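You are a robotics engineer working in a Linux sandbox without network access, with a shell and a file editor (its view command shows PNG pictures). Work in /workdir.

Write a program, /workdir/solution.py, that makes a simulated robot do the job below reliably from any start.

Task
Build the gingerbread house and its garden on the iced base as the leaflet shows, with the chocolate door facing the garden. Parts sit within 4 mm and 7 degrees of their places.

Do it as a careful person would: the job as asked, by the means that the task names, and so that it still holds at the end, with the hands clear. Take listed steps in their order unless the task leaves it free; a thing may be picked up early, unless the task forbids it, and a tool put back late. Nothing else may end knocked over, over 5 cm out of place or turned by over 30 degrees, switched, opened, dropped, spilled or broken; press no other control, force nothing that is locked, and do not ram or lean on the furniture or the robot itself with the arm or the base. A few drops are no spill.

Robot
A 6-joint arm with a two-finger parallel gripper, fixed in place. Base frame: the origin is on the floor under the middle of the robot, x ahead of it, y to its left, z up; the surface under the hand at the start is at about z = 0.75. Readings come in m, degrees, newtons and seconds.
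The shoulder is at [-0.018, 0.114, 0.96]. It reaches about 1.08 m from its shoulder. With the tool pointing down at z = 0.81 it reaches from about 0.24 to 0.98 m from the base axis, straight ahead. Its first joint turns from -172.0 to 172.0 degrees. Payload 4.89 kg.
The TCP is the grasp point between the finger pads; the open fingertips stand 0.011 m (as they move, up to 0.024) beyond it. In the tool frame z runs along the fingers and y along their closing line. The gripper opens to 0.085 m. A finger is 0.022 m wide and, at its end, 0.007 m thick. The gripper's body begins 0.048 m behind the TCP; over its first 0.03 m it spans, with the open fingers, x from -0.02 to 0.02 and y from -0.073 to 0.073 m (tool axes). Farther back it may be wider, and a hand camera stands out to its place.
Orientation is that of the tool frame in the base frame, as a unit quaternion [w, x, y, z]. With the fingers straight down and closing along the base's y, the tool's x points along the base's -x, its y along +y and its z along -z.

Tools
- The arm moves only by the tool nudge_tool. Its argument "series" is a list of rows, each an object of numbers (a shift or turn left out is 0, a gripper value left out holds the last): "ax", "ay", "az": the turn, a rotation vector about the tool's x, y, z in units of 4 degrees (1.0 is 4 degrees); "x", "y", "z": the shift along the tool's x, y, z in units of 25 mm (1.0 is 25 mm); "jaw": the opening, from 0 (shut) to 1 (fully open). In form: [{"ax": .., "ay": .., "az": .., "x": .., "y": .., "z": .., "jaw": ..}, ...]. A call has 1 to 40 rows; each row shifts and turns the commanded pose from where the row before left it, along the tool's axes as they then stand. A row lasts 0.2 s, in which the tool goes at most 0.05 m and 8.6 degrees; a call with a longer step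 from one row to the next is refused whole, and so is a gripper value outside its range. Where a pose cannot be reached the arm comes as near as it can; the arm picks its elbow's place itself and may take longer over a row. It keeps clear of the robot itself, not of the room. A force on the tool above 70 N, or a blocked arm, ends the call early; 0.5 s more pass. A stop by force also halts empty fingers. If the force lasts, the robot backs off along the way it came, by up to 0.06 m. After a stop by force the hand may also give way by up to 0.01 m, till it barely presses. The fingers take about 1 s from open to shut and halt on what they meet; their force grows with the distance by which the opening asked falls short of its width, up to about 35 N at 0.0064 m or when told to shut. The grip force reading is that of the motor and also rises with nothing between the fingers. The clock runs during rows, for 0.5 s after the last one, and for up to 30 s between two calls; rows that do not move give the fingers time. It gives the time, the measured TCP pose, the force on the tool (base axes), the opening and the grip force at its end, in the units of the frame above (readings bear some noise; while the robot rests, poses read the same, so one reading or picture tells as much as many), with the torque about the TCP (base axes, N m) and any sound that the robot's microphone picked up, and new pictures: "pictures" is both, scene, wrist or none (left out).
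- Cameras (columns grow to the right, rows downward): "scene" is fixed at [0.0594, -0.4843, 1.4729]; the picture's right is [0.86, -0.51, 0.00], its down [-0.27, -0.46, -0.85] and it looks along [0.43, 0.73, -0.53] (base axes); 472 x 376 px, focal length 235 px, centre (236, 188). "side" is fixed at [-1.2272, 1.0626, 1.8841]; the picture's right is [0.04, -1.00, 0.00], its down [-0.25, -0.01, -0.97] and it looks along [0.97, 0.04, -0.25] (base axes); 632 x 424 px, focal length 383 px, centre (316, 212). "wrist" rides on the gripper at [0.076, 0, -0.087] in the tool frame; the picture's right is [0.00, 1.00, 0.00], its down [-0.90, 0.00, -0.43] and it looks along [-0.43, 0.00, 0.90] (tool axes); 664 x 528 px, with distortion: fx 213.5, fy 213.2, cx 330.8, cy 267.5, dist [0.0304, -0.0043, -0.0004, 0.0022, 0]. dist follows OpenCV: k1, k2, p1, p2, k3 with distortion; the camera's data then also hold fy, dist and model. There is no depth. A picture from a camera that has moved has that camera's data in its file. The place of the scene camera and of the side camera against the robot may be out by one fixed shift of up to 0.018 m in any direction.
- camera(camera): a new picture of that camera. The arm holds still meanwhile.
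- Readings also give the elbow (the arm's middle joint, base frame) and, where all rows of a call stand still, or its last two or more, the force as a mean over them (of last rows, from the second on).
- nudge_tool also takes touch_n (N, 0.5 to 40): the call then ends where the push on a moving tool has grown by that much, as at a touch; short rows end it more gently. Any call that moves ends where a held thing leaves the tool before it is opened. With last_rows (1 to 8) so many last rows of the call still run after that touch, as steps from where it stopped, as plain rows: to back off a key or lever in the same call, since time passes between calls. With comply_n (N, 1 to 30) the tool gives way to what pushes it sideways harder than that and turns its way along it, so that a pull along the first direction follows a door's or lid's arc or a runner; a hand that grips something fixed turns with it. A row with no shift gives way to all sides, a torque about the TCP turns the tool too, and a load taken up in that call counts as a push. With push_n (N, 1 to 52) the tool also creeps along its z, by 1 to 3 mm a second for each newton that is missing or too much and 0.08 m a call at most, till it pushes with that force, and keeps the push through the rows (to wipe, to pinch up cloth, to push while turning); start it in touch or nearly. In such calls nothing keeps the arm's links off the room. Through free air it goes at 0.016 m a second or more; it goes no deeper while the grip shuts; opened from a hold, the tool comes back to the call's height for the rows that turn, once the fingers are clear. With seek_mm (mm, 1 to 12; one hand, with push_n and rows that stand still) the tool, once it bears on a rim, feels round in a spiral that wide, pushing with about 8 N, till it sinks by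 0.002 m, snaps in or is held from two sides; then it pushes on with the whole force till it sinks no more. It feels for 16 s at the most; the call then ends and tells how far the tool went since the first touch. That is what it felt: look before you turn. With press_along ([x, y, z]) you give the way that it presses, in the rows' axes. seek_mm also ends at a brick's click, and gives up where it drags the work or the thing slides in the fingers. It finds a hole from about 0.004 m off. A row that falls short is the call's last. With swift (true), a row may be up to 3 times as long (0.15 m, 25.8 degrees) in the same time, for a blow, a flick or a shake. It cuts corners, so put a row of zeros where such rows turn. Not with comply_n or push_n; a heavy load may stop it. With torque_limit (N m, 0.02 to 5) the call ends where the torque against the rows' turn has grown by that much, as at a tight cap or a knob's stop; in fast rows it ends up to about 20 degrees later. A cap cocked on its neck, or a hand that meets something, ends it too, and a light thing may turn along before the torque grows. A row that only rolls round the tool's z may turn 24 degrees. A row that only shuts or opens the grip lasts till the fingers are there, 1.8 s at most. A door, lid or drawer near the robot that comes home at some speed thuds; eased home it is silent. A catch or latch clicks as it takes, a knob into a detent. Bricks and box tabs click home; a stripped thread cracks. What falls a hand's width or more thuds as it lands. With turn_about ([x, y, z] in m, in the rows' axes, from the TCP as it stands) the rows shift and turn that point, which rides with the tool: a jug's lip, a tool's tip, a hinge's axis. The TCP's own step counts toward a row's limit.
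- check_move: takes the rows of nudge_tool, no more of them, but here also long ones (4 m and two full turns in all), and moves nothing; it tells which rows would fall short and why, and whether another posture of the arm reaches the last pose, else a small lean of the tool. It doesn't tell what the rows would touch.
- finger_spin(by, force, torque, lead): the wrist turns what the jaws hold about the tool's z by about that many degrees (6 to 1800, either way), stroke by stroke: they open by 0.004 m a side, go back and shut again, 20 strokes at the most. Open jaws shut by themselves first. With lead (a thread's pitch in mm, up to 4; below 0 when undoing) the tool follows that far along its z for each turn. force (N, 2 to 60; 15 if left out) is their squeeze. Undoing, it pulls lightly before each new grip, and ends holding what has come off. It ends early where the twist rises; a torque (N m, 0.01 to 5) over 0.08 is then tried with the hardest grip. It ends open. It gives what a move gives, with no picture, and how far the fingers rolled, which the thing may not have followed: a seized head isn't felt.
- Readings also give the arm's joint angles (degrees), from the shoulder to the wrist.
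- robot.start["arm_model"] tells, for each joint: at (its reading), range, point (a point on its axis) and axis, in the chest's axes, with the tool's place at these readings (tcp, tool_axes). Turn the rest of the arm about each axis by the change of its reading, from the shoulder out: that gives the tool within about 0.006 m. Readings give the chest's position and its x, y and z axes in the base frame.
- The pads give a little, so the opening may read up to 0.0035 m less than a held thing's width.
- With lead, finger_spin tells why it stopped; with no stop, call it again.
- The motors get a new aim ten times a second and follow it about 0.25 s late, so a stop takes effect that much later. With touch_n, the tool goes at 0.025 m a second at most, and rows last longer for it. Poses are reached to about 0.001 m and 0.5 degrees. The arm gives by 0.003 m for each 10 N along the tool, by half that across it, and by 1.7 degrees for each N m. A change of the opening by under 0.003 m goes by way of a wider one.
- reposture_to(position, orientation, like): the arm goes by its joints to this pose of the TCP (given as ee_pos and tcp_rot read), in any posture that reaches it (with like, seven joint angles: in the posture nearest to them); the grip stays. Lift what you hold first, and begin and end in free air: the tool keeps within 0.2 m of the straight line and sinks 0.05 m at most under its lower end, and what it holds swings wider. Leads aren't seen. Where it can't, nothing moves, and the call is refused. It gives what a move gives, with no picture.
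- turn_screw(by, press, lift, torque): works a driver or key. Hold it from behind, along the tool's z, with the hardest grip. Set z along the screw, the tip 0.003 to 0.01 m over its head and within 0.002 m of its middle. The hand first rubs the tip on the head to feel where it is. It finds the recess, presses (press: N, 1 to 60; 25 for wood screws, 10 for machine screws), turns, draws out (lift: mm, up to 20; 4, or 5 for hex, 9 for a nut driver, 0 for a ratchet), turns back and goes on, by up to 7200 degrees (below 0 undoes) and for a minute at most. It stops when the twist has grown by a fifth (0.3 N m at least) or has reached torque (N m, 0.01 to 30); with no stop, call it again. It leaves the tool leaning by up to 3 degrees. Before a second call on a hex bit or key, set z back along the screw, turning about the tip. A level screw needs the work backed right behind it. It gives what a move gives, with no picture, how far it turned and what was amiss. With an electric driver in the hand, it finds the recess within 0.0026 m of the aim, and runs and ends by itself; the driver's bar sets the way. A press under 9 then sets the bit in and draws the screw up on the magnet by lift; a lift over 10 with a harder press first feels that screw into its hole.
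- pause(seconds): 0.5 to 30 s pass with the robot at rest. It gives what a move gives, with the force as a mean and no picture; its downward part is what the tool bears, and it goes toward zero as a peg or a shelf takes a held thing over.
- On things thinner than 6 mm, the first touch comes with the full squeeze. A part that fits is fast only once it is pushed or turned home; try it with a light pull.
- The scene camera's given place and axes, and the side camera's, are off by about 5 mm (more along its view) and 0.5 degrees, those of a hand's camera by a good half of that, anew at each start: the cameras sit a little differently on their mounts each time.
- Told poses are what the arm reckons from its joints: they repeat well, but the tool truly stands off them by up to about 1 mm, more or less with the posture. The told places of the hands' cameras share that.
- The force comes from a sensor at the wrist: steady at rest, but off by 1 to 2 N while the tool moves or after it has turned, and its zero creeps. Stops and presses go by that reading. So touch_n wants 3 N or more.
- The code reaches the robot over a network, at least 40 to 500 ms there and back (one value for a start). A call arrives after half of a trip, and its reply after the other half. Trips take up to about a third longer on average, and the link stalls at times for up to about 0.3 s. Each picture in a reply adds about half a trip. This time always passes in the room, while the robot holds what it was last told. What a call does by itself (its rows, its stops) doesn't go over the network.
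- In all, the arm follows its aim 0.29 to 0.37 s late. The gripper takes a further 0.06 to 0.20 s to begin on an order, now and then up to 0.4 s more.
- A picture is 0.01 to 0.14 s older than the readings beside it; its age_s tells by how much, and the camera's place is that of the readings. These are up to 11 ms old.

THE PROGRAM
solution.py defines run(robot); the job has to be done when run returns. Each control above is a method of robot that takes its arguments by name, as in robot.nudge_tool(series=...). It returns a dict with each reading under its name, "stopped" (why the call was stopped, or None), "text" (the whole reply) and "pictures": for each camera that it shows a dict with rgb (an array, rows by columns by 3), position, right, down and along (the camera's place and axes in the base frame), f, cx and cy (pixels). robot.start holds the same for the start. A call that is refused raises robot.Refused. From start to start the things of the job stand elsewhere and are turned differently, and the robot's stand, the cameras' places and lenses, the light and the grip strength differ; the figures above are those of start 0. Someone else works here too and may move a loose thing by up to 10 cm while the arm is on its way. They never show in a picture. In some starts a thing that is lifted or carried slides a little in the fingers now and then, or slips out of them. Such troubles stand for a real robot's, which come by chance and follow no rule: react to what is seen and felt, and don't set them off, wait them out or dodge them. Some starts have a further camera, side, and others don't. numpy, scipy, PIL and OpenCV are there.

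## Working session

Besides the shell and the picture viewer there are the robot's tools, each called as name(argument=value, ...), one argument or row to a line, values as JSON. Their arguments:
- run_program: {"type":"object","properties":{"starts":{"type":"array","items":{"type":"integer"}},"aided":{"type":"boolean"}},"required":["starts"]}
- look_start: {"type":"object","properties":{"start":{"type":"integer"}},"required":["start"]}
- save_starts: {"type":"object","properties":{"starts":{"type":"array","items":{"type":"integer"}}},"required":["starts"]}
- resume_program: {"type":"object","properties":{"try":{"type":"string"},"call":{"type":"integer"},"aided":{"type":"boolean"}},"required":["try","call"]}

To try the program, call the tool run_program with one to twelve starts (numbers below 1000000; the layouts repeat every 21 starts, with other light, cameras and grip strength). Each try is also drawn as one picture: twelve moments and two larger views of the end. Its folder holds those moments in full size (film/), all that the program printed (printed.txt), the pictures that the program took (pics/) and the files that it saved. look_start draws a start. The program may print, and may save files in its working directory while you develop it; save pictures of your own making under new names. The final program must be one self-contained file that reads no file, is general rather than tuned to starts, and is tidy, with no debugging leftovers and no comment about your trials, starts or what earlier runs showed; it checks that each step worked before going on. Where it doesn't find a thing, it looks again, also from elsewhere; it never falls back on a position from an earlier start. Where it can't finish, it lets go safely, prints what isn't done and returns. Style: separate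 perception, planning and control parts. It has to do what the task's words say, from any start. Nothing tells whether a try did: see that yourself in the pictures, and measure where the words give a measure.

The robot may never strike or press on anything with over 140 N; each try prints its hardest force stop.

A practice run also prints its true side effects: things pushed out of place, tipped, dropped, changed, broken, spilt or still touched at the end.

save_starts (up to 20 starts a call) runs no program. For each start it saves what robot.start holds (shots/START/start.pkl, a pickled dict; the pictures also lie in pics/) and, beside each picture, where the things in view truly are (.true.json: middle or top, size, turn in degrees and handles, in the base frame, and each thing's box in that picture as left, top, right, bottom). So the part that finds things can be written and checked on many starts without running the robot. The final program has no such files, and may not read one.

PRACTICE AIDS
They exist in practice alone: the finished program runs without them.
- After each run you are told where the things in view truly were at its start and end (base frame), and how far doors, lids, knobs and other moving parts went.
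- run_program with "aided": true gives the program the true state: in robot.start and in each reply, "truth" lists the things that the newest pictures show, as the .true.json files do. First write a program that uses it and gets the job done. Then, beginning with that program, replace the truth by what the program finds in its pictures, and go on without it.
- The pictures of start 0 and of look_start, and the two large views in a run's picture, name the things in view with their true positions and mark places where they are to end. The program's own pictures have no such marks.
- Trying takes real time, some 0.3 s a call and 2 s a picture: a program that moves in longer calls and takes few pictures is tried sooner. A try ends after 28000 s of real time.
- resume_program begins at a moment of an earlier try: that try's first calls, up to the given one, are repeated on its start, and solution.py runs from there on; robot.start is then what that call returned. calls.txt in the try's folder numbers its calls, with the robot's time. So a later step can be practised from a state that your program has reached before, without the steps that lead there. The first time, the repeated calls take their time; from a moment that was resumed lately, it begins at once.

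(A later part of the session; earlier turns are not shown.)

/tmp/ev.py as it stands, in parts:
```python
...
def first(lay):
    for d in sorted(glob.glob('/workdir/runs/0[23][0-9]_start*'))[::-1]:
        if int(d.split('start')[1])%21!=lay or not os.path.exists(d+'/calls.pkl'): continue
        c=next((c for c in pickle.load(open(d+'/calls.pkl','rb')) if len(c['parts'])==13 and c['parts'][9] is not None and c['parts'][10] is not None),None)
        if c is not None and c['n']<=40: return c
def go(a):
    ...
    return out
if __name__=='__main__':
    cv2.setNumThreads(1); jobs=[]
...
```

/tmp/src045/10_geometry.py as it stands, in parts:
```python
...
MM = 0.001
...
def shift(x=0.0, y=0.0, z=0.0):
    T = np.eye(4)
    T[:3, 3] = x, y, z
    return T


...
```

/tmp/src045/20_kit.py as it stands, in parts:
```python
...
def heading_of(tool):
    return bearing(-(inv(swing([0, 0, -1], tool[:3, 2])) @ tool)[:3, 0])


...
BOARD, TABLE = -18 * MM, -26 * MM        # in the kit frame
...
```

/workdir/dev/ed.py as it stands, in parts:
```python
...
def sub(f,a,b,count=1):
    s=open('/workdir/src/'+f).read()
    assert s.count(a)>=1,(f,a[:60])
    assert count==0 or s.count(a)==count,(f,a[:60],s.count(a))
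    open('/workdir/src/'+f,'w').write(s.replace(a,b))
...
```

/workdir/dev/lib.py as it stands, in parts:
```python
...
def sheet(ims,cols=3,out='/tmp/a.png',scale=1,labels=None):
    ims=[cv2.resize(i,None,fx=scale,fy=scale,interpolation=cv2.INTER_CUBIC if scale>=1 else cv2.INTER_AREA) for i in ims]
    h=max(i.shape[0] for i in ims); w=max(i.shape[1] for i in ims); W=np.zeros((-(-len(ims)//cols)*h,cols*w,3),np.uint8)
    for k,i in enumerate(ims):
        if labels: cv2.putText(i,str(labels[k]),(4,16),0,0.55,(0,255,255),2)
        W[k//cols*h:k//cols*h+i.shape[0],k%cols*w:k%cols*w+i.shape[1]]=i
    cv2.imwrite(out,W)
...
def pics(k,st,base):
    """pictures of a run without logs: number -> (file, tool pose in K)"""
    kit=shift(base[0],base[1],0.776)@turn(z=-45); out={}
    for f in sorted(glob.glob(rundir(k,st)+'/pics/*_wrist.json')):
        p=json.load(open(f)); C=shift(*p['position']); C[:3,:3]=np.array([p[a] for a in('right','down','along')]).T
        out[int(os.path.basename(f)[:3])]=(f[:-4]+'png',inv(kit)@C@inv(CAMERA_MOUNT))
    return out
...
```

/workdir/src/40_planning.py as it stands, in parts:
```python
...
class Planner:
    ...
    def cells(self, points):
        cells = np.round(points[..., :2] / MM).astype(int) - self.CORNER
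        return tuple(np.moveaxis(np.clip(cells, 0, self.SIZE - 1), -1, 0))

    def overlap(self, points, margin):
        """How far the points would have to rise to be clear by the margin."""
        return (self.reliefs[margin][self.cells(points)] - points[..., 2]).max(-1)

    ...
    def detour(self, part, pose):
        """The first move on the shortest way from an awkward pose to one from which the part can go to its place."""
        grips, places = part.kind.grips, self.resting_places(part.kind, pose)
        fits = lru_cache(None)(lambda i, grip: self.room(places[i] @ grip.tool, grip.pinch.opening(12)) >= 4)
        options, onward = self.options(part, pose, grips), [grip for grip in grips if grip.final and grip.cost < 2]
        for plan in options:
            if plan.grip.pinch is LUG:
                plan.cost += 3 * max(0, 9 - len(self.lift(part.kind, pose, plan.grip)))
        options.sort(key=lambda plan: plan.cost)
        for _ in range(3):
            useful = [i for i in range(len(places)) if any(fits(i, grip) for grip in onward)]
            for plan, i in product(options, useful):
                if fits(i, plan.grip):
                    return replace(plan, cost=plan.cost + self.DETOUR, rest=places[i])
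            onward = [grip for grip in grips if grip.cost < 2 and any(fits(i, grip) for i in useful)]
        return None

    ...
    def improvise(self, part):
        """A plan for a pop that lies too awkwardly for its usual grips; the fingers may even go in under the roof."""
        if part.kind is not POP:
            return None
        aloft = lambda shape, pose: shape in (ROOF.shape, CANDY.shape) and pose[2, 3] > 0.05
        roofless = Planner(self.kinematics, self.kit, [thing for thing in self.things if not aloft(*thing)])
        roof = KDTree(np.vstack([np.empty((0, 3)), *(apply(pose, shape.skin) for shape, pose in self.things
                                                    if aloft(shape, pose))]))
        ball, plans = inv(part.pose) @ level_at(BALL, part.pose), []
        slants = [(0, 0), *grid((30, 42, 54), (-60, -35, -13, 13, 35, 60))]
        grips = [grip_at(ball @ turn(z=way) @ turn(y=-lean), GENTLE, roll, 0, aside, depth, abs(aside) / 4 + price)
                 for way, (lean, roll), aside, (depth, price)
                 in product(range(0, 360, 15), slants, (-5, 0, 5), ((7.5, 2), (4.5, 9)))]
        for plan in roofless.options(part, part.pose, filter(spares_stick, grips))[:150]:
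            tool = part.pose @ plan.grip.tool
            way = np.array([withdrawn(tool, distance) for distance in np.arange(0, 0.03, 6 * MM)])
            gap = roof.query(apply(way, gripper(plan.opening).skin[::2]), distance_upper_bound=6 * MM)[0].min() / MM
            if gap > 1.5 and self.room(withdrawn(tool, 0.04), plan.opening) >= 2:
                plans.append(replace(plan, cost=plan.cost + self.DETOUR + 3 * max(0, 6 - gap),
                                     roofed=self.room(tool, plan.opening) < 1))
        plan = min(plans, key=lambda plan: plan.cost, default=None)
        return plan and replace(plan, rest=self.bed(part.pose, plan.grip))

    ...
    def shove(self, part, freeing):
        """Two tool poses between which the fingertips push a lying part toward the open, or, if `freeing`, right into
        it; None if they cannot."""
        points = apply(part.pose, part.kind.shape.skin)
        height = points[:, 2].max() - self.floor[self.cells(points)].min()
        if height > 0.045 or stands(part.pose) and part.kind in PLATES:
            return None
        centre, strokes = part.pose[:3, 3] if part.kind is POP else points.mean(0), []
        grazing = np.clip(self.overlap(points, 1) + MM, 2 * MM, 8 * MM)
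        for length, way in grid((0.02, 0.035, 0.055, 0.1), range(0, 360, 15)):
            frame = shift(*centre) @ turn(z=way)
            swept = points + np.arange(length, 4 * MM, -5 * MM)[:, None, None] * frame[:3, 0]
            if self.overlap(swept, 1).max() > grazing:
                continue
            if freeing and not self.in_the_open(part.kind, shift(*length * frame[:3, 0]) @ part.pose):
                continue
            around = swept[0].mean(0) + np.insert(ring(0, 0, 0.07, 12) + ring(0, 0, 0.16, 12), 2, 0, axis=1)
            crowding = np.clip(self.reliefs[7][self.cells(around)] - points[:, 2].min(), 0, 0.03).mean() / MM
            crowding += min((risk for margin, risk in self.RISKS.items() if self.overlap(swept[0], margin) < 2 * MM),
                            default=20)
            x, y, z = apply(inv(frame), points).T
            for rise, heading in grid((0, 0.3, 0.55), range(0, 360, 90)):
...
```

run_program(
  starts=[264,265,266,267,268,269,270,271,272,274,284],
)

```text
start 264: the program ran to its end; ended at 1192 s after 395 calls; force stops 0; side effects: house pop1 on the floor; picture: runs/046_start264/film.png
truly, at the start (base frame, m): gingerbread wall middle [0.587, 0.424, 0.794], turned -135.0 degrees; door gable middle [0.519, 0.492, 0.808], turned -135.0 degrees; roof panel middle [0.46, 0.318, 0.772], turned 135.0 degrees; biscuit tree middle [0.841, 0.17, 0.799], turned -135.0 degrees; biscuit fence middle [0.909, 0.103, 0.78], turned -135.0 degrees; cake pop middle [0.724, 0.071, 0.766], turned -130.0 degrees; gingerbread wall middle [0.555, 0.456, 0.794], turned -135.0 degrees; plain gable middle [0.484, 0.527, 0.808], turned -135.0 degrees; roof panel middle [0.371, 0.407, 0.772], turned 135.0 degrees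; biscuit tree middle [0.873, 0.138, 0.799], turned -135.0 degrees; biscuit fence middle [0.94, 0.071, 0.78], turned -135.0 degrees; cake pop middle [0.595, 0.067, 0.762], turned -98.0 degrees; candy stick middle [0.76, -0.011, 0.77], turned 45.0 degrees; grey pastry board middle [0.661, 0.244, 0.761], turned -45.0 degrees; iced base middle [0.675, 0.258, 0.767], turned -45.0 degrees
truly, at the end (base frame, m): gingerbread wall middle [0.734, 0.256, 0.801], turned -135.0 degrees; door gable middle [0.672, 0.255, 0.826], turned -45.0 degrees; roof panel middle [0.736, 0.253, 0.859], turned 135.0 degrees; biscuit tree middle [0.579, 0.283, 0.806], turned 135.0 degrees; biscuit fence middle [0.909, 0.103, 0.78], turned -135.0 degrees; cake pop middle [0.608, 0.243, 0.796], turned 176.0 degrees; gingerbread wall middle [0.674, 0.317, 0.801], turned -135.0 degrees; plain gable middle [0.734, 0.317, 0.826], turned 135.0 degrees; roof panel middle [0.671, 0.319, 0.859], turned 135.0 degrees; biscuit tree middle [0.7, 0.162, 0.806], turned -45.0 degrees; candy stick middle [0.703, 0.286, 0.884], turned 135.0 degrees; iced base middle [0.675, 0.258, 0.767], turned -45.0 degrees; grey pastry board middle [0.661, 0.244, 0.761], turned -45.0 degrees
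Stopped because a cake pop was not found.  Not in place: cake pop, fence, fence.

start 265: the program ran to its end; ended at 1142 s after 482 calls; force stops 0; side effects: none; picture: runs/046_start265/film.png
truly, at the start (base frame, m): gingerbread wall middle [0.445, 0.424, 0.794], turned -135.0 degrees; door gable middle [0.377, 0.492, 0.808], turned -135.0 degrees; roof panel middle [0.318, 0.318, 0.772], turned 135.0 degrees; biscuit tree middle [0.7, 0.17, 0.799], turned -135.0 degrees; biscuit fence middle [0.767, 0.103, 0.78], turned -135.0 degrees; cake pop middle [0.628, 0.095, 0.772], turned -113.0 degrees; gingerbread wall middle [0.414, 0.456, 0.794], turned -135.0 degrees; plain gable middle [0.343, 0.527, 0.808], turned -135.0 degrees; roof panel middle [0.23, 0.407, 0.772], turned 135.0 degrees; biscuit tree middle [0.732, 0.138, 0.799], turned -135.0 degrees; biscuit fence middle [0.799, 0.071, 0.78], turned -135.0 degrees; cake pop middle [0.618, 0.044, 0.766], turned -132.0 degrees; candy stick middle [0.619, -0.011, 0.77], turned 45.0 degrees; iced base middle [0.534, 0.258, 0.767], turned -45.0 degrees; grey pastry board middle [0.52, 0.244, 0.761], turned -45.0 degrees; gingerbread leaflet middle [0.692, 0.508, 0.883], turned -52.0 degrees
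truly, at the end (base frame, m): gingerbread wall middle [0.592, 0.256, 0.801], turned -135.0 degrees; door gable middle [0.53, 0.255, 0.826], turned -45.0 degrees; roof panel middle [0.594, 0.254, 0.859], turned 135.0 degrees; biscuit tree middle [0.438, 0.283, 0.806], turned 135.0 degrees; biscuit fence middle [0.417, 0.229, 0.787], turned 135.0 degrees; cake pop middle [0.468, 0.243, 0.796], turned 156.0 degrees; gingerbread wall middle [0.532, 0.317, 0.801], turned -135.0 degrees; plain gable middle [0.592, 0.317, 0.826], turned 135.0 degrees; roof panel middle [0.529, 0.319, 0.859], turned 135.0 degrees; biscuit tree middle [0.559, 0.162, 0.806], turned -45.0 degrees; biscuit fence middle [0.505, 0.141, 0.787], turned -45.0 degrees; cake pop middle [0.518, 0.192, 0.796], turned 126.0 degrees; candy stick middle [0.561, 0.286, 0.884], turned -45.0 degrees; iced base middle [0.534, 0.258, 0.767], turned -45.0 degrees; grey pastry board middle [0.52, 0.244, 0.761], turned -45.0 degrees; gingerbread leaflet middle [0.692, 0.508, 0.883], turned -52.0 degrees
The house and its garden are built.

start 266: the program ran to its end; ended at 1215 s after 482 calls; force stops 0; side effects: none; picture: runs/046_start266/film.png
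truly, at the start (base frame, m): gingerbread wall middle [0.445, 0.495, 0.794], turned -135.0 degrees; door gable middle [0.377, 0.563, 0.808], turned -135.0 degrees; roof panel middle [0.318, 0.389, 0.772], turned 135.0 degrees; biscuit tree middle [0.7, 0.24, 0.799], turned -135.0 degrees; biscuit fence middle [0.767, 0.173, 0.78], turned -135.0 degrees; cake pop middle [0.387, 0.237, 0.766], turned -148.0 degrees; gingerbread wall middle [0.414, 0.527, 0.794], turned -135.0 degrees; plain gable middle [0.343, 0.598, 0.808], turned -135.0 degrees; roof panel middle [0.23, 0.477, 0.772], turned 135.0 degrees; biscuit tree middle [0.732, 0.209, 0.799], turned -135.0 degrees; biscuit fence middle [0.799, 0.141, 0.78], turned -135.0 degrees; cake pop middle [0.541, 0.116, 0.766], turned -150.0 degrees; candy stick middle [0.619, 0.06, 0.77], turned 45.0 degrees; iced base middle [0.534, 0.329, 0.767], turned -45.0 degrees; grey pastry board middle [0.52, 0.315, 0.761], turned -45.0 degrees
truly, at the end (base frame, m): gingerbread wall middle [0.592, 0.327, 0.801], turned -135.0 degrees; door gable middle [0.531, 0.325, 0.826], turned -45.0 degrees; roof panel middle [0.595, 0.325, 0.859], turned 135.0 degrees; biscuit tree middle [0.438, 0.354, 0.806], turned 135.0 degrees; biscuit fence middle [0.417, 0.3, 0.787], turned 135.0 degrees; cake pop middle [0.518, 0.263, 0.796], turned 126.0 degrees; gingerbread wall middle [0.532, 0.388, 0.801], turned -135.0 degrees; plain gable middle [0.592, 0.388, 0.826], turned 135.0 degrees; roof panel middle [0.529, 0.39, 0.859], turned 135.0 degrees; biscuit tree middle [0.56, 0.233, 0.806], turned -45.0 degrees; biscuit fence middle [0.505, 0.212, 0.787], turned 135.0 degrees; cake pop middle [0.468, 0.313, 0.796], turned 154.0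 degrees; candy stick middle [0.562, 0.357, 0.884], turned -45.0 degrees; iced base middle [0.534, 0.329, 0.767], turned -45.0 degrees; grey pastry board middle [0.52, 0.315, 0.761], turned -45.0 degrees; gingerbread leaflet middle [0.7, 0.537, 0.883], turned -45.0 degrees
The house and its garden are built.

start 267: the program ran to its end; ended at 1237 s after 537 calls; force stops 0; side effects: none; picture: runs/046_start267/film.png
truly, at the start (base frame, m): gingerbread wall middle [0.481, 0.46, 0.794], turned -135.0 degrees; door gable middle [0.413, 0.528, 0.808], turned -135.0 degrees; roof panel middle [0.354, 0.354, 0.772], turned 135.0 degrees; biscuit tree middle [0.735, 0.205, 0.799], turned -135.0 degrees; biscuit fence middle [0.803, 0.138, 0.78], turned -135.0 degrees; cake pop middle [0.488, 0.114, 0.761], turned 119.0 degrees; gingerbread wall middle [0.449, 0.491, 0.794], turned -135.0 degrees; plain gable middle [0.378, 0.562, 0.808], turned -135.0 degrees; roof panel middle [0.265, 0.442, 0.772], turned 135.0 degrees; biscuit tree middle [0.767, 0.173, 0.799], turned -135.0 degrees; biscuit fence middle [0.834, 0.106, 0.78], turned -135.0 degrees; cake pop middle [0.582, 0.085, 0.766], turned -45.0 degrees; candy stick middle [0.654, 0.025, 0.77], turned 45.0 degrees
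truly, at the end (base frame, m): gingerbread wall middle [0.628, 0.291, 0.801], turned -135.0 degrees; door gable middle [0.566, 0.29, 0.826], turned -45.0 degrees; roof panel middle [0.63, 0.289, 0.859], turned 135.0 degrees; biscuit tree middle [0.473, 0.319, 0.806], turned 135.0 degrees; biscuit fence middle [0.452, 0.265, 0.787], turned 135.0 degrees; cake pop middle [0.554, 0.227, 0.796], turned -51.0 degrees; gingerbread wall middle [0.567, 0.352, 0.801], turned -135.0 degrees; plain gable middle [0.627, 0.352, 0.826], turned 135.0 degrees; roof panel middle [0.564, 0.354, 0.859], turned 135.0 degrees; biscuit tree middle [0.594, 0.197, 0.806], turned -45.0 degrees; biscuit fence middle [0.541, 0.176, 0.787], turned -45.0 degrees; cake pop middle [0.503, 0.278, 0.796], turned 175.0 degrees; candy stick middle [0.596, 0.321, 0.884], turned 135.0 degrees; iced base middle [0.569, 0.293, 0.767], turned -45.0 degrees; grey pastry board middle [0.555, 0.279, 0.761], turned -45.0 degrees; gingerbread leaflet middle [0.782, 0.506, 0.883], turned -52.0 degrees
The house and its garden are built.

start 268: the program ran to its end; ended at 1258 s after 530 calls; force stops 0; side effects: none; picture: runs/046_start268/film.png
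truly, at the start (base frame, m): gingerbread wall middle [0.516, 0.495, 0.794], turned -135.0 degrees; door gable middle [0.448, 0.563, 0.808], turned -135.0 degrees; roof panel middle [0.389, 0.389, 0.772], turned 135.0 degrees; biscuit tree middle [0.771, 0.24, 0.799], turned -135.0 degrees; biscuit fence middle [0.838, 0.173, 0.78], turned -135.0 degrees; cake pop middle [0.67, 0.181, 0.766], turned 6.0 degrees; gingerbread wall middle [0.484, 0.527, 0.794], turned -135.0 degrees; plain gable middle [0.414, 0.598, 0.808], turned -135.0 degrees; roof panel middle [0.301, 0.477, 0.772], turned 135.0 degrees; biscuit tree middle [0.803, 0.209, 0.799], turned -135.0 degrees; biscuit fence middle [0.87, 0.141, 0.78], turned -135.0 degrees; cake pop middle [0.563, 0.125, 0.765], turned 79.0 degrees; candy stick middle [0.689, 0.06, 0.77], turned 45.0 degrees; iced base middle [0.605, 0.329, 0.767], turned -45.0 degrees; grey pastry board middle [0.59, 0.315, 0.761], turned -45.0 degrees
truly, at the end (base frame, m): gingerbread wall middle [0.664, 0.327, 0.801], turned -135.0 degrees; door gable middle [0.602, 0.326, 0.826], turned -45.0 degrees; roof panel middle [0.665, 0.324, 0.859], turned 135.0 degrees; biscuit tree middle [0.509, 0.354, 0.806], turned 135.0 degrees; biscuit fence middle [0.488, 0.3, 0.787], turned 135.0 degrees; cake pop middle [0.538, 0.313, 0.796], turned 175.0 degrees; gingerbread wall middle [0.603, 0.388, 0.801], turned -135.0 degrees; plain gable middle [0.664, 0.388, 0.826], turned -45.0 degrees; roof panel middle [0.6, 0.39, 0.859], turned 135.0 degrees; biscuit tree middle [0.631, 0.233, 0.806], turned -45.0 degrees; biscuit fence middle [0.575, 0.212, 0.787], turned -45.0 degrees; cake pop middle [0.589, 0.262, 0.796], turned 54.0 degrees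; candy stick middle [0.632, 0.357, 0.884], turned 135.0 degrees; iced base middle [0.605, 0.329, 0.767], turned -45.0 degrees; grey pastry board middle [0.59, 0.315, 0.761], turned -45.0 degrees; gingerbread leaflet middle [0.802, 0.577, 0.883], turned -48.0 degrees
The house and its garden are built.

start 269: the program ran to its end; ended at 1286 s after 540 calls; force stops 0; side effects: none; picture: runs/046_start269/film.png
truly, at the start (base frame, m): gingerbread wall middle [0.587, 0.424, 0.794], turned -135.0 degrees; door gable middle [0.519, 0.493, 0.808], turned -135.0 degrees; roof panel middle [0.46, 0.318, 0.772], turned 135.0 degrees; biscuit tree middle [0.841, 0.17, 0.799], turned -135.0 degrees; biscuit fence middle [0.909, 0.103, 0.78], turned -135.0 degrees; cake pop middle [0.746, 0.098, 0.766], turned 112.0 degrees; gingerbread wall middle [0.555, 0.456, 0.794], turned -135.0 degrees; plain gable middle [0.484, 0.527, 0.808], turned -135.0 degrees; roof panel middle [0.371, 0.407, 0.772], turned 135.0 degrees; biscuit tree middle [0.873, 0.138, 0.799], turned -135.0 degrees; biscuit fence middle [0.94, 0.071, 0.78], turned -135.0 degrees; cake pop middle [0.838, 0.025, 0.791], turned 135.0 degrees; candy stick middle [0.76, -0.011, 0.77], turned 45.0 degrees; grey pastry board middle [0.661, 0.244, 0.761], turned -45.0 degrees; iced base middle [0.675, 0.258, 0.767], turned -45.0 degrees
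truly, at the end (base frame, m): gingerbread wall middle [0.734, 0.256, 0.801], turned 45.0 degrees; door gable middle [0.672, 0.255, 0.826], turned -45.0 degrees; roof panel middle [0.736, 0.254, 0.859], turned 135.0 degrees; biscuit tree middle [0.579, 0.284, 0.806], turned 135.0 degrees; biscuit fence middle [0.559, 0.229, 0.787], turned 135.0 degrees; cake pop middle [0.66, 0.191, 0.796], turned 143.0 degrees; gingerbread wall middle [0.673, 0.317, 0.801], turned -135.0 degrees; plain gable middle [0.734, 0.317, 0.826], turned -45.0 degrees; roof panel middle [0.67, 0.319, 0.859], turned 135.0 degrees; biscuit tree middle [0.701, 0.162, 0.806], turned -45.0 degrees; biscuit fence middle [0.646, 0.141, 0.787], turned -45.0 degrees; cake pop middle [0.609, 0.243, 0.796], turned 167.0 degrees; candy stick middle [0.703, 0.286, 0.884], turned -45.0 degrees; iced base middle [0.675, 0.258, 0.767], turned -45.0 degrees; grey pastry board middle [0.661, 0.244, 0.761], turned -45.0 degrees; gingerbread leaflet middle [0.885, 0.47, 0.883], turned -48.0 degrees
The house and its garden are built.

start 270: the program ran to its end; ended at 1134 s after 452 calls; force stops 0; side effects: none; picture: runs/046_start270/film.png
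truly, at the start (base frame, m): gingerbread wall middle [0.375, 0.424, 0.794], turned -135.0 degrees; door gable middle [0.307, 0.493, 0.808], turned -135.0 degrees; roof panel middle [0.247, 0.318, 0.772], turned 135.0 degrees; biscuit tree middle [0.629, 0.17, 0.799], turned -135.0 degrees; biscuit fence middle [0.697, 0.103, 0.78], turned -135.0 degrees; cake pop middle [0.42, 0.056, 0.765], turned 131.0 degrees; gingerbread wall middle [0.343, 0.456, 0.794], turned -135.0 degrees; plain gable middle [0.272, 0.527, 0.808], turned -135.0 degrees; roof panel middle [0.159, 0.407, 0.772], turned 135.0 degrees; biscuit tree middle [0.661, 0.138, 0.799], turned -135.0 degrees; biscuit fence middle [0.728, 0.071, 0.78], turned -135.0 degrees; cake pop middle [0.662, 0.213, 0.766], turned -138.0 degrees; candy stick middle [0.548, -0.011, 0.77], turned 45.0 degrees; iced base middle [0.463, 0.258, 0.767], turned -45.0 degrees; grey pastry board middle [0.449, 0.244, 0.761], turned -45.0 degrees; gingerbread leaflet middle [0.663, 0.488, 0.883], turned -46.0 degrees
truly, at the end (base frame, m): gingerbread wall middle [0.522, 0.256, 0.801], turned -135.0 degrees; door gable middle [0.46, 0.255, 0.826], turned -45.0 degrees; roof panel middle [0.524, 0.253, 0.859], turned 135.0 degrees; biscuit tree middle [0.367, 0.284, 0.806], turned 135.0 degrees; biscuit fence middle [0.347, 0.229, 0.787], turned 135.0 degrees; cake pop middle [0.448, 0.192, 0.796], turned 159.0 degrees; gingerbread wall middle [0.461, 0.317, 0.801], turned -135.0 degrees; plain gable middle [0.522, 0.317, 0.826], turned 135.0 degrees; roof panel middle [0.459, 0.32, 0.859], turned 135.0 degrees; biscuit tree middle [0.489, 0.162, 0.806], turned -45.0 degrees; biscuit fence middle [0.434, 0.141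, 0.787], turned -45.0 degrees; cake pop middle [0.397, 0.243, 0.796], turned 176.0 degrees; candy stick middle [0.491, 0.286, 0.884], turned -45.0 degrees; iced base middle [0.463, 0.258, 0.767], turned -45.0 degrees; grey pastry board middle [0.449, 0.244, 0.761], turned -45.0 degrees; gingerbread leaflet middle [0.663, 0.488, 0.883], turned -46.0 degrees
The house and its garden are built.

start 271: the program ran to its end; ended at 987 s after 418 calls; force stops 0; side effects: none; picture: runs/046_start271/film.png
truly, at the start (base frame, m): gingerbread wall middle [0.445, 0.424, 0.794], turned -135.0 degrees; door gable middle [0.377, 0.492, 0.808], turned -135.0 degrees; roof panel middle [0.318, 0.318, 0.772], turned 135.0 degrees; biscuit tree middle [0.7, 0.17, 0.799], turned -135.0 degrees; biscuit fence middle [0.767, 0.103, 0.78], turned -135.0 degrees; cake pop middle [0.594, 0.088, 0.766], turned -123.0 degrees; gingerbread wall middle [0.414, 0.456, 0.794], turned -135.0 degrees; plain gable middle [0.343, 0.527, 0.808], turned -135.0 degrees; roof panel middle [0.23, 0.407, 0.772], turned 135.0 degrees; biscuit tree middle [0.732, 0.138, 0.799], turned -135.0 degrees; biscuit fence middle [0.799, 0.071, 0.78], turned -135.0 degrees; cake pop middle [0.537, 0.018, 0.766], turned -174.0 degrees; candy stick middle [0.619, -0.011, 0.77], turned 45.0 degrees; grey pastry board middle [0.52, 0.244, 0.761], turned -45.0 degrees; iced base middle [0.534, 0.258, 0.767], turned -45.0 degrees
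truly, at the end (base frame, m): gingerbread wall middle [0.592, 0.256, 0.801], turned -135.0 degrees; door gable middle [0.531, 0.255, 0.826], turned -45.0 degrees; roof panel middle [0.595, 0.254, 0.859], turned 135.0 degrees; biscuit tree middle [0.438, 0.283, 0.806], turned 135.0 degrees; biscuit fence middle [0.417, 0.229, 0.787], turned 135.0 degrees; cake pop middle [0.468, 0.243, 0.796], turned 121.0 degrees; gingerbread wall middle [0.532, 0.317, 0.801], turned -135.0 degrees; plain gable middle [0.592, 0.317, 0.826], turned 135.0 degrees; roof panel middle [0.53, 0.319, 0.859], turned 135.0 degrees; biscuit tree middle [0.559, 0.161, 0.806], turned -45.0 degrees; biscuit fence middle [0.505, 0.141, 0.787], turned -45.0 degrees; cake pop middle [0.519, 0.192, 0.796], turned 127.0 degrees; candy stick middle [0.562, 0.286, 0.884], turned -45.0 degrees; iced base middle [0.534, 0.258, 0.767], turned -45.0 degrees; grey pastry board middle [0.52, 0.244, 0.761], turned -45.0 degrees; gingerbread leaflet middle [0.741, 0.473, 0.883], turned -37.0 degrees
The house and its garden are built.

start 272: the program ran to its end; ended at 1322 s after 571 calls; force stops 0; side effects: none; picture: runs/046_start272/film.png
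truly, at the start (base frame, m): gingerbread wall middle [0.339, 0.46, 0.794], turned -135.0 degrees; door gable middle [0.271, 0.528, 0.808], turned -135.0 degrees; roof panel middle [0.212, 0.354, 0.772], turned 135.0 degrees; biscuit tree middle [0.594, 0.205, 0.799], turned -135.0 degrees; cake pop middle [0.523, 0.118, 0.766], turned 165.0 degrees; gingerbread wall middle [0.308, 0.491, 0.794], turned -135.0 degrees; plain gable middle [0.237, 0.562, 0.808], turned -135.0 degrees; roof panel middle [0.124, 0.442, 0.772], turned 135.0 degrees; cake pop middle [0.351, 0.103, 0.763], turned 87.0 degrees; candy stick middle [0.513, 0.025, 0.77], turned 45.0 degrees; gingerbread leaflet middle [0.595, 0.547, 0.883], turned -50.0 degrees; iced base middle [0.428, 0.293, 0.767], turned -45.0 degrees
truly, at the end (base frame, m): gingerbread wall middle [0.486, 0.291, 0.801], turned -135.0 degrees; door gable middle [0.425, 0.291, 0.826], turned -45.0 degrees; roof panel middle [0.489, 0.289, 0.859], turned 135.0 degrees; biscuit tree middle [0.332, 0.319, 0.806], turned 135.0 degrees; biscuit fence middle [0.311, 0.265, 0.787], turned 135.0 degrees; cake pop middle [0.362, 0.278, 0.796], turned 173.0 degrees; gingerbread wall middle [0.426, 0.352, 0.801], turned -135.0 degrees; plain gable middle [0.486, 0.353, 0.826], turned 135.0 degrees; roof panel middle [0.423, 0.354, 0.859], turned 135.0 degrees; biscuit tree middle [0.454, 0.197, 0.806], turned -45.0 degrees; biscuit fence middle [0.399, 0.176, 0.787], turned -45.0 degrees; cake pop middle [0.412, 0.227, 0.796], turned -159.0 degrees; candy stick middle [0.455, 0.321, 0.884], turned -45.0 degrees; iced base middle [0.428, 0.293, 0.767], turned -45.0 degrees; grey pastry board middle [0.414, 0.279, 0.761], turned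 -45.0 degrees; gingerbread leaflet middle [0.595, 0.547, 0.883], turned -50.0 degrees
The house and its garden are built.

start 274: the program ran to its end; ended at 1104 s after 428 calls; force stops 0; side effects: none; picture: runs/046_start274/film.png
truly, at the start (base frame, m): gingerbread wall middle [0.552, 0.53, 0.794], turned -135.0 degrees; door gable middle [0.483, 0.599, 0.808], turned -135.0 degrees; roof panel middle [0.424, 0.424, 0.772], turned 135.0 degrees; biscuit tree middle [0.806, 0.276, 0.799], turned -135.0 degrees; biscuit fence middle [0.873, 0.209, 0.78], turned -135.0 degrees; cake pop middle [0.558, 0.193, 0.766], turned -113.0 degrees; gingerbread wall middle [0.52, 0.562, 0.794], turned -135.0 degrees; plain gable middle [0.449, 0.633, 0.808], turned -135.0 degrees; roof panel middle [0.336, 0.513, 0.772], turned 135.0 degrees; biscuit tree middle [0.838, 0.244, 0.799], turned -135.0 degrees; biscuit fence middle [0.905, 0.177, 0.78], turned -135.0 degrees; cake pop middle [0.8, 0.317, 0.766], turned 134.0 degrees; candy stick middle [0.725, 0.095, 0.77], turned 45.0 degrees; grey pastry board middle [0.626, 0.35, 0.761], turned -45.0 degrees; iced base middle [0.64, 0.364, 0.767], turned -45.0 degrees
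truly, at the end (base frame, m): gingerbread wall middle [0.699, 0.362, 0.801], turned -135.0 degrees; door gable middle [0.637, 0.361, 0.826], turned -45.0 degrees; roof panel middle [0.7, 0.36, 0.859], turned 135.0 degrees; biscuit tree middle [0.544, 0.39, 0.806], turned 135.0 degrees; biscuit fence middle [0.523, 0.335, 0.787], turned 135.0 degrees; cake pop middle [0.624, 0.298, 0.796], turned 112.0 degrees; gingerbread wall middle [0.638, 0.423, 0.801], turned -135.0 degrees; plain gable middle [0.699, 0.423, 0.826], turned -45.0 degrees; roof panel middle [0.635, 0.425, 0.859], turned 135.0 degrees; biscuit tree middle [0.665, 0.269, 0.806], turned -45.0 degrees; biscuit fence middle [0.611, 0.248, 0.787], turned -45.0 degrees; cake pop middle [0.574, 0.348, 0.796], turned 159.0 degrees; candy stick middle [0.668, 0.392, 0.884], turned 136.0 degrees; iced base middle [0.64, 0.364, 0.767], turned -45.0 degrees; grey pastry board middle [0.626, 0.35, 0.761], turned -45.0 degrees; gingerbread leaflet middle [0.855, 0.587, 0.883], turned -34.0 degrees
The house and its garden are built.

start 284: the program ran to its end; ended at 1316 s after 502 calls; force stops 0; side effects: none; picture: runs/046_start284/film.png
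truly, at the start (base frame, m): gingerbread wall middle [0.41, 0.389, 0.794], turned -135.0 degrees; door gable middle [0.342, 0.457, 0.808], turned -135.0 degrees; roof panel middle [0.283, 0.283, 0.772], turned 135.0 degrees; biscuit tree middle [0.665, 0.134, 0.799], turned -135.0 degrees; biscuit fence middle [0.732, 0.067, 0.78], turned -135.0 degrees; cake pop middle [0.736, 0.153, 0.766], turned 10.0 degrees; gingerbread wall middle [0.378, 0.421, 0.794], turned -135.0 degrees; plain gable middle [0.308, 0.491, 0.808], turned -135.0 degrees; roof panel middle [0.194, 0.371, 0.772], turned 135.0 degrees; biscuit tree middle [0.697, 0.103, 0.799], turned -135.0 degrees; biscuit fence middle [0.764, 0.035, 0.78], turned -135.0 degrees; cake pop middle [0.375, 0.105, 0.766], turned 164.0 degrees; candy stick middle [0.583, -0.046, 0.77], turned 45.0 degrees; iced base middle [0.499, 0.223, 0.767], turned -45.0 degrees
truly, at the end (base frame, m): gingerbread wall middle [0.557, 0.221, 0.801], turned -135.0 degrees; door gable middle [0.495, 0.22, 0.826], turned -45.0 degrees; roof panel middle [0.559, 0.218, 0.859], turned 135.0 degrees; biscuit tree middle [0.402, 0.248, 0.806], turned 135.0 degrees; biscuit fence middle [0.382, 0.194, 0.787], turned 135.0 degrees; cake pop middle [0.484, 0.156, 0.796], turned 159.0 degrees; gingerbread wall middle [0.496, 0.282, 0.801], turned -135.0 degrees; plain gable middle [0.557, 0.282, 0.826], turned 135.0 degrees; roof panel middle [0.494, 0.284, 0.859], turned 135.0 degrees; biscuit tree middle [0.524, 0.127, 0.806], turned -45.0 degrees; biscuit fence middle [0.469, 0.107, 0.787], turned -45.0 degrees; cake pop middle [0.433, 0.207, 0.796], turned 158.0 degrees; candy stick middle [0.526, 0.252, 0.884], turned -45.0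 degrees; iced base middle [0.498, 0.223, 0.767], turned -45.0 degrees; grey pastry board middle [0.484, 0.209, 0.761], turned -45.0 degrees; gingerbread leaflet middle [0.696, 0.417, 0.883], turned -43.0 degrees
The house and its garden are built.
```

```bash
cd /workdir/dev; cat > /tmp/t.py <<'E'
from lib import *
P=pics(46,264,(0.675,0.258)); ks=list(P)
near=[n for n in ks if n>250]
print('; '.join('%d %s h%.0f'%(n,(P[n][1][:3,3]*1000).round().astype(int).tolist(),heading_of(P[n][1])) for n in near[-62:]).replace(', ',','))
sel=[n for n in near if P[n][1][1,3]<-0.14 and -0.02<P[n][1][0,3]<0.16][:12]; print(sel)
sheet([cv2.imread(P[n][0])[0:440,60:600] for n in sel],4,labels=sel,scale=0.7)
E
python3 - < /tmp/t.py
```

```text
358 [110,-60,85] h165; 359 [88,-48,85] h180; 367 [88,-48,76] h180; 368 [88,-48,69] h180; 371 [88,-49,125] h180; 372 [144,-100,65] h-152; 380 [143,-99,10] h-155; 381 [144,-98,25] h-155; 382 [104,-91,51] h-171; 383 [66,-85,89] h174; 384 [21,-78,63] h155; 385 [-29,-69,65] h133; 390 [-30,-69,56] h133; 391 [-30,-69,48] h133; 395 [-19,-109,84] h132; 396 [74,-166,67] h75; 400 [1,-18,191] h90; 401 [65,-182,140] h90; 402 [201,-89,140] h90; 403 [-222,141,87] h90; 405 [-139,150,110] h90; 406 [-203,75,84] h90; 407 [172,101,140] h90; 408 [21,-128,141] h90; 409 [-45,144,92] h90; 410 [16,140,92] h90; 411 [-25,170,92] h90; 412 [-219,-87,141] h90; 413 [50,152,137] h90; 414 [113,146,112] h90; 415 [125,159,112] h90; 416 [-218,102,141] h90; 418 [321,-108,141] h90; 419 [1,121,140] h90; 420 [-39,146,108] h90; 421 [36,145,109] h90; 422 [-4,114,133] h90; 423 [-359,-27,141] h90; 424 [65,-182,141] h90; 425 [202,-88,141] h90; 426 [-220,143,89] h90; 427 [-123,137,90] h90; 428 [-186,65,90] h90; 429 [172,101,141] h90; 431 [21,-128,141] h90; 432 [-41,141,103] h90; 433 [16,138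,78] h90; 434 [-20,168,103] h90; 435 [-219,-88,140] h90; 436 [59,153,133] h90; 437 [111,132,108] h90; 438 [145,177,132] h90; 439 [-66,113,121] h90; 440 [34,112,146] h90; 441 [-17,23,146] h90; 442 [-218,102,140] h90; 443 [321,-108,141] h90; 444 [1,121,141] h90; 446 [-40,149,129] h90; 447 [36,149,130] h90; 448 [-2,118,155] h90; 449 [-359,-28,140] h90
[396, 401, 424]
```

View /tmp/a.png

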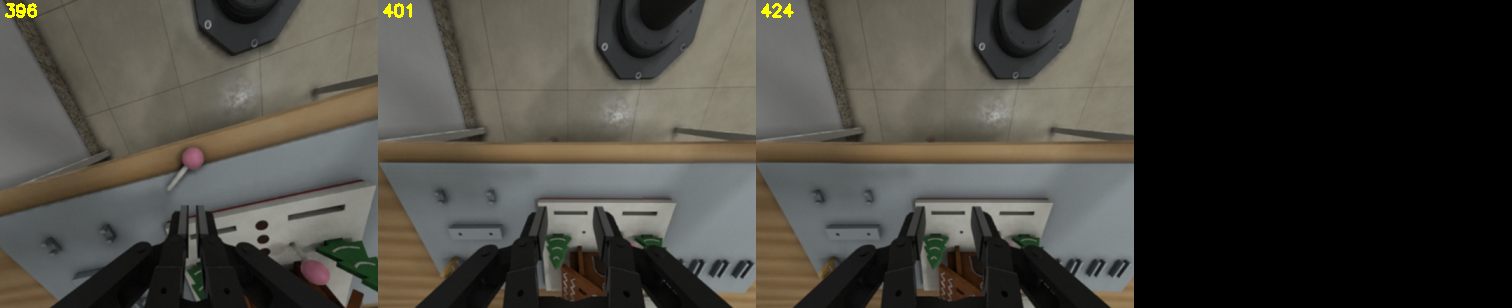

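```bash
cd /workdir/dev; cp -r ../src /tmp/src046; cat > /tmp/t.py <<'E'
from ed import *
sub('40_planning.py','''            if self.overlap(swept, 1).max() > grazing:
''','''            if self.overlap(swept, 1).max() > grazing or self.floor[self.cells(swept[0])].min() < BOARD - MM:
''')
sub('40_planning.py','''        it; None if they cannot."""''','''        it; None if they cannot.  It has to end on the board, because the table's edge is near."""''')
E
python3 - < /tmp/t.py
cat > /tmp/ev3.py <<'E'
exec(open('/tmp/ev.py').read().split("if __name__")[0].replace("range(3)","range(1)"))
if __name__=='__main__':
    cv2.setNumThreads(1); jobs=[]
    c=first(12); p=c['parts'][10]; print(p[:3,2])
    jobs+=[('L12',c['kit'],p,None),('L12+',c['kit'],shift(0,0.001,0.0005)@p,None),('L12-',c['kit'],shift(0,-0.001,-0.0007)@p,None)]
    for lay,i in ((1,10),(2,9),(10,10)):
        c=first(lay); jobs.append(('L%d'%lay,c['kit'],c['parts'][i],c['parts'][19-i]))
    with Pool(2) as pool:
        for o in pool.imap_unordered(go,jobs): print(o,flush=True)
E
time OMP_NUM_THREADS=1 OPENBLAS_NUM_THREADS=1 python3 /tmp/ev3.py
```

```text
[-0.79 -0.61  0.03]
L12 [  64.00 -203.00  -13.00]: PLAN 25.2 usual False roofed False open 0.0352 axis [ 0.00  0.00 -1.00] y [-0.87  0.50  0.00] ball [ 0.00 -0.01 19.68] (10s)
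L12+ [  64.00 -202.00  -13.00]: PLAN 25.2 usual False roofed False open 0.0352 axis [ 0.00  0.00 -1.00] y [-0.87  0.50  0.00] ball [ 0.00 -0.01 19.68] (11s)
L1 [147.00  99.00  -6.00]: SHOVE [ 147.00   63.00   18.00]->[ 147.00  111.00   18.00] h90 room 12 (6s)
L12- [  64.00 -204.00  -14.00]: PLAN 47.6 usual False roofed False open 0.0282 axis [ 0.25  0.43 -0.87] y [-0.75  0.66  0.11] ball [ 5.00 -0.01 19.68] (9s)
L10 [ 199.00 -164.00   -6.00]: SHOVE [ 164.00 -155.00   18.00]->[ 196.00 -163.00   18.00] h75 room 7 (9s)
L2 [195.00 -25.00  -6.00]: SHOVE [217.00 -38.00  22.00]->[196.00 -26.00  22.00] h60 room 12 (14s)
real	0m33.408s
user	1m0.297s
sys	0m0.513s
```

```bash
cd /workdir/dev; sed -i 's/((7.5, 2), (4.5, 9)))\]/((7.5, 2), (4.5, 9), (3, 14)))]/' ../src/40_planning.py; ./build.sh final; cp ../solution.py final_047.py; diff final_046.py final_047.py; awk 'length>120' ../solution.py; python3 - <<'E'
exec(open('/tmp/ev.py').read().split("if __name__")[0].replace("range(3)","range(1)"))
c=first(12); print(go(('L12-',c['kit'],shift(0,-0.001,-0.0007)@c['parts'][10],None)))
E
```

```text
1500c1500
<                  in product(range(0, 360, 15), slants, (-5, 0, 5), ((7.5, 2), (4.5, 9)))]
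---
>                  in product(range(0, 360, 15), slants, (-5, 0, 5), ((7.5, 2), (4.5, 9), (3, 14)))]
1517c1517
<         it; None if they cannot."""
---
>         it; None if they cannot.  It has to end on the board, because the table's edge is near."""
1527c1527
<             if self.overlap(swept, 1).max() > grazing:
---
>             if self.overlap(swept, 1).max() > grazing or self.floor[self.cells(swept[0])].min() < BOARD - MM:
L12- [  64.00 -204.00  -14.00]: PLAN 30.2 usual False roofed False open 0.0352 axis [ 0.13  0.48 -0.87] y [-0.89  0.44  0.11] ball [-0.00 -0.01 21.18] (13s)
```

run_program(
  starts=[285,306],
)

```text
start 285: the program ran to its end; ended at 1349 s after 507 calls; force stops 0; side effects: none; picture: runs/047_start285/film.png
truly, at the start (base frame, m): gingerbread wall middle [0.587, 0.424, 0.794], turned -135.0 degrees; door gable middle [0.519, 0.492, 0.808], turned -135.0 degrees; roof panel middle [0.46, 0.318, 0.772], turned 135.0 degrees; biscuit tree middle [0.841, 0.17, 0.799], turned -135.0 degrees; biscuit fence middle [0.909, 0.103, 0.78], turned -135.0 degrees; cake pop middle [0.724, 0.071, 0.766], turned -130.0 degrees; gingerbread wall middle [0.555, 0.456, 0.794], turned -135.0 degrees; plain gable middle [0.484, 0.527, 0.808], turned -135.0 degrees; roof panel middle [0.371, 0.407, 0.772], turned 135.0 degrees; biscuit tree middle [0.873, 0.138, 0.799], turned -135.0 degrees; biscuit fence middle [0.94, 0.071, 0.78], turned -135.0 degrees; cake pop middle [0.595, 0.067, 0.762], turned -98.0 degrees; candy stick middle [0.76, -0.011, 0.77], turned 45.0 degrees
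truly, at the end (base frame, m): gingerbread wall middle [0.734, 0.256, 0.801], turned -135.0 degrees; door gable middle [0.672, 0.255, 0.826], turned -45.0 degrees; roof panel middle [0.736, 0.254, 0.859], turned 135.0 degrees; biscuit tree middle [0.579, 0.284, 0.806], turned 135.0 degrees; biscuit fence middle [0.559, 0.229, 0.787], turned 135.0 degrees; cake pop middle [0.608, 0.243, 0.796], turned 159.0 degrees; gingerbread wall middle [0.673, 0.317, 0.801], turned -135.0 degrees; plain gable middle [0.734, 0.317, 0.826], turned 135.0 degrees; roof panel middle [0.67, 0.319, 0.859], turned 135.0 degrees; biscuit tree middle [0.7, 0.162, 0.806], turned -45.0 degrees; biscuit fence middle [0.646, 0.141, 0.787], turned -45.0 degrees; cake pop middle [0.66, 0.191, 0.796], turned 110.0 degrees; candy stick middle [0.702, 0.286, 0.884], turned -45.0 degrees; iced base middle [0.675, 0.258, 0.767], turned -45.0 degrees; grey pastry board middle [0.661, 0.244, 0.761], turned -45.0 degrees; gingerbread leaflet middle [0.872, 0.464, 0.883], turned -42.0 degrees
The house and its garden are built.

start 306: the program ran to its end; ended at 1223 s after 473 calls; force stops 0; side effects: none; picture: runs/047_start306/film.png
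truly, at the start (base frame, m): gingerbread wall middle [0.587, 0.424, 0.794], turned -135.0 degrees; door gable middle [0.519, 0.493, 0.808], turned -135.0 degrees; roof panel middle [0.46, 0.318, 0.772], turned 135.0 degrees; biscuit tree middle [0.841, 0.17, 0.799], turned -135.0 degrees; biscuit fence middle [0.909, 0.103, 0.78], turned -135.0 degrees; cake pop middle [0.724, 0.071, 0.766], turned -130.0 degrees; gingerbread wall middle [0.555, 0.456, 0.794], turned -135.0 degrees; plain gable middle [0.484, 0.527, 0.808], turned -135.0 degrees; roof panel middle [0.371, 0.407, 0.772], turned 135.0 degrees; biscuit tree middle [0.873, 0.138, 0.799], turned -135.0 degrees; biscuit fence middle [0.94, 0.071, 0.78], turned -135.0 degrees; cake pop middle [0.595, 0.067, 0.762], turned -98.0 degrees; candy stick middle [0.76, -0.011, 0.77], turned 45.0 degrees; iced base middle [0.675, 0.258, 0.767], turned -45.0 degrees; grey pastry board middle [0.661, 0.244, 0.761], turned -45.0 degrees
truly, at the end (base frame, m): gingerbread wall middle [0.734, 0.256, 0.801], turned -135.0 degrees; door gable middle [0.672, 0.255, 0.826], turned -45.0 degrees; roof panel middle [0.736, 0.254, 0.859], turned 135.0 degrees; biscuit tree middle [0.579, 0.284, 0.806], turned 135.0 degrees; biscuit fence middle [0.559, 0.229, 0.787], turned 135.0 degrees; cake pop middle [0.608, 0.242, 0.796], turned 147.0 degrees; gingerbread wall middle [0.673, 0.317, 0.801], turned -135.0 degrees; plain gable middle [0.734, 0.317, 0.826], turned 135.0 degrees; roof panel middle [0.67, 0.319, 0.859], turned 135.0 degrees; biscuit tree middle [0.701, 0.162, 0.806], turned -45.0 degrees; biscuit fence middle [0.646, 0.142, 0.787], turned -45.0 degrees; cake pop middle [0.66, 0.191, 0.796], turned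 111.0 degrees; candy stick middle [0.703, 0.286, 0.884], turned 135.0 degrees; iced base middle [0.675, 0.258, 0.767], turned -45.0 degrees; grey pastry board middle [0.661, 0.244, 0.761], turned -45.0 degrees; gingerbread leaflet middle [0.872, 0.464, 0.883], turned -42.0 degrees
The house and its garden are built.
```

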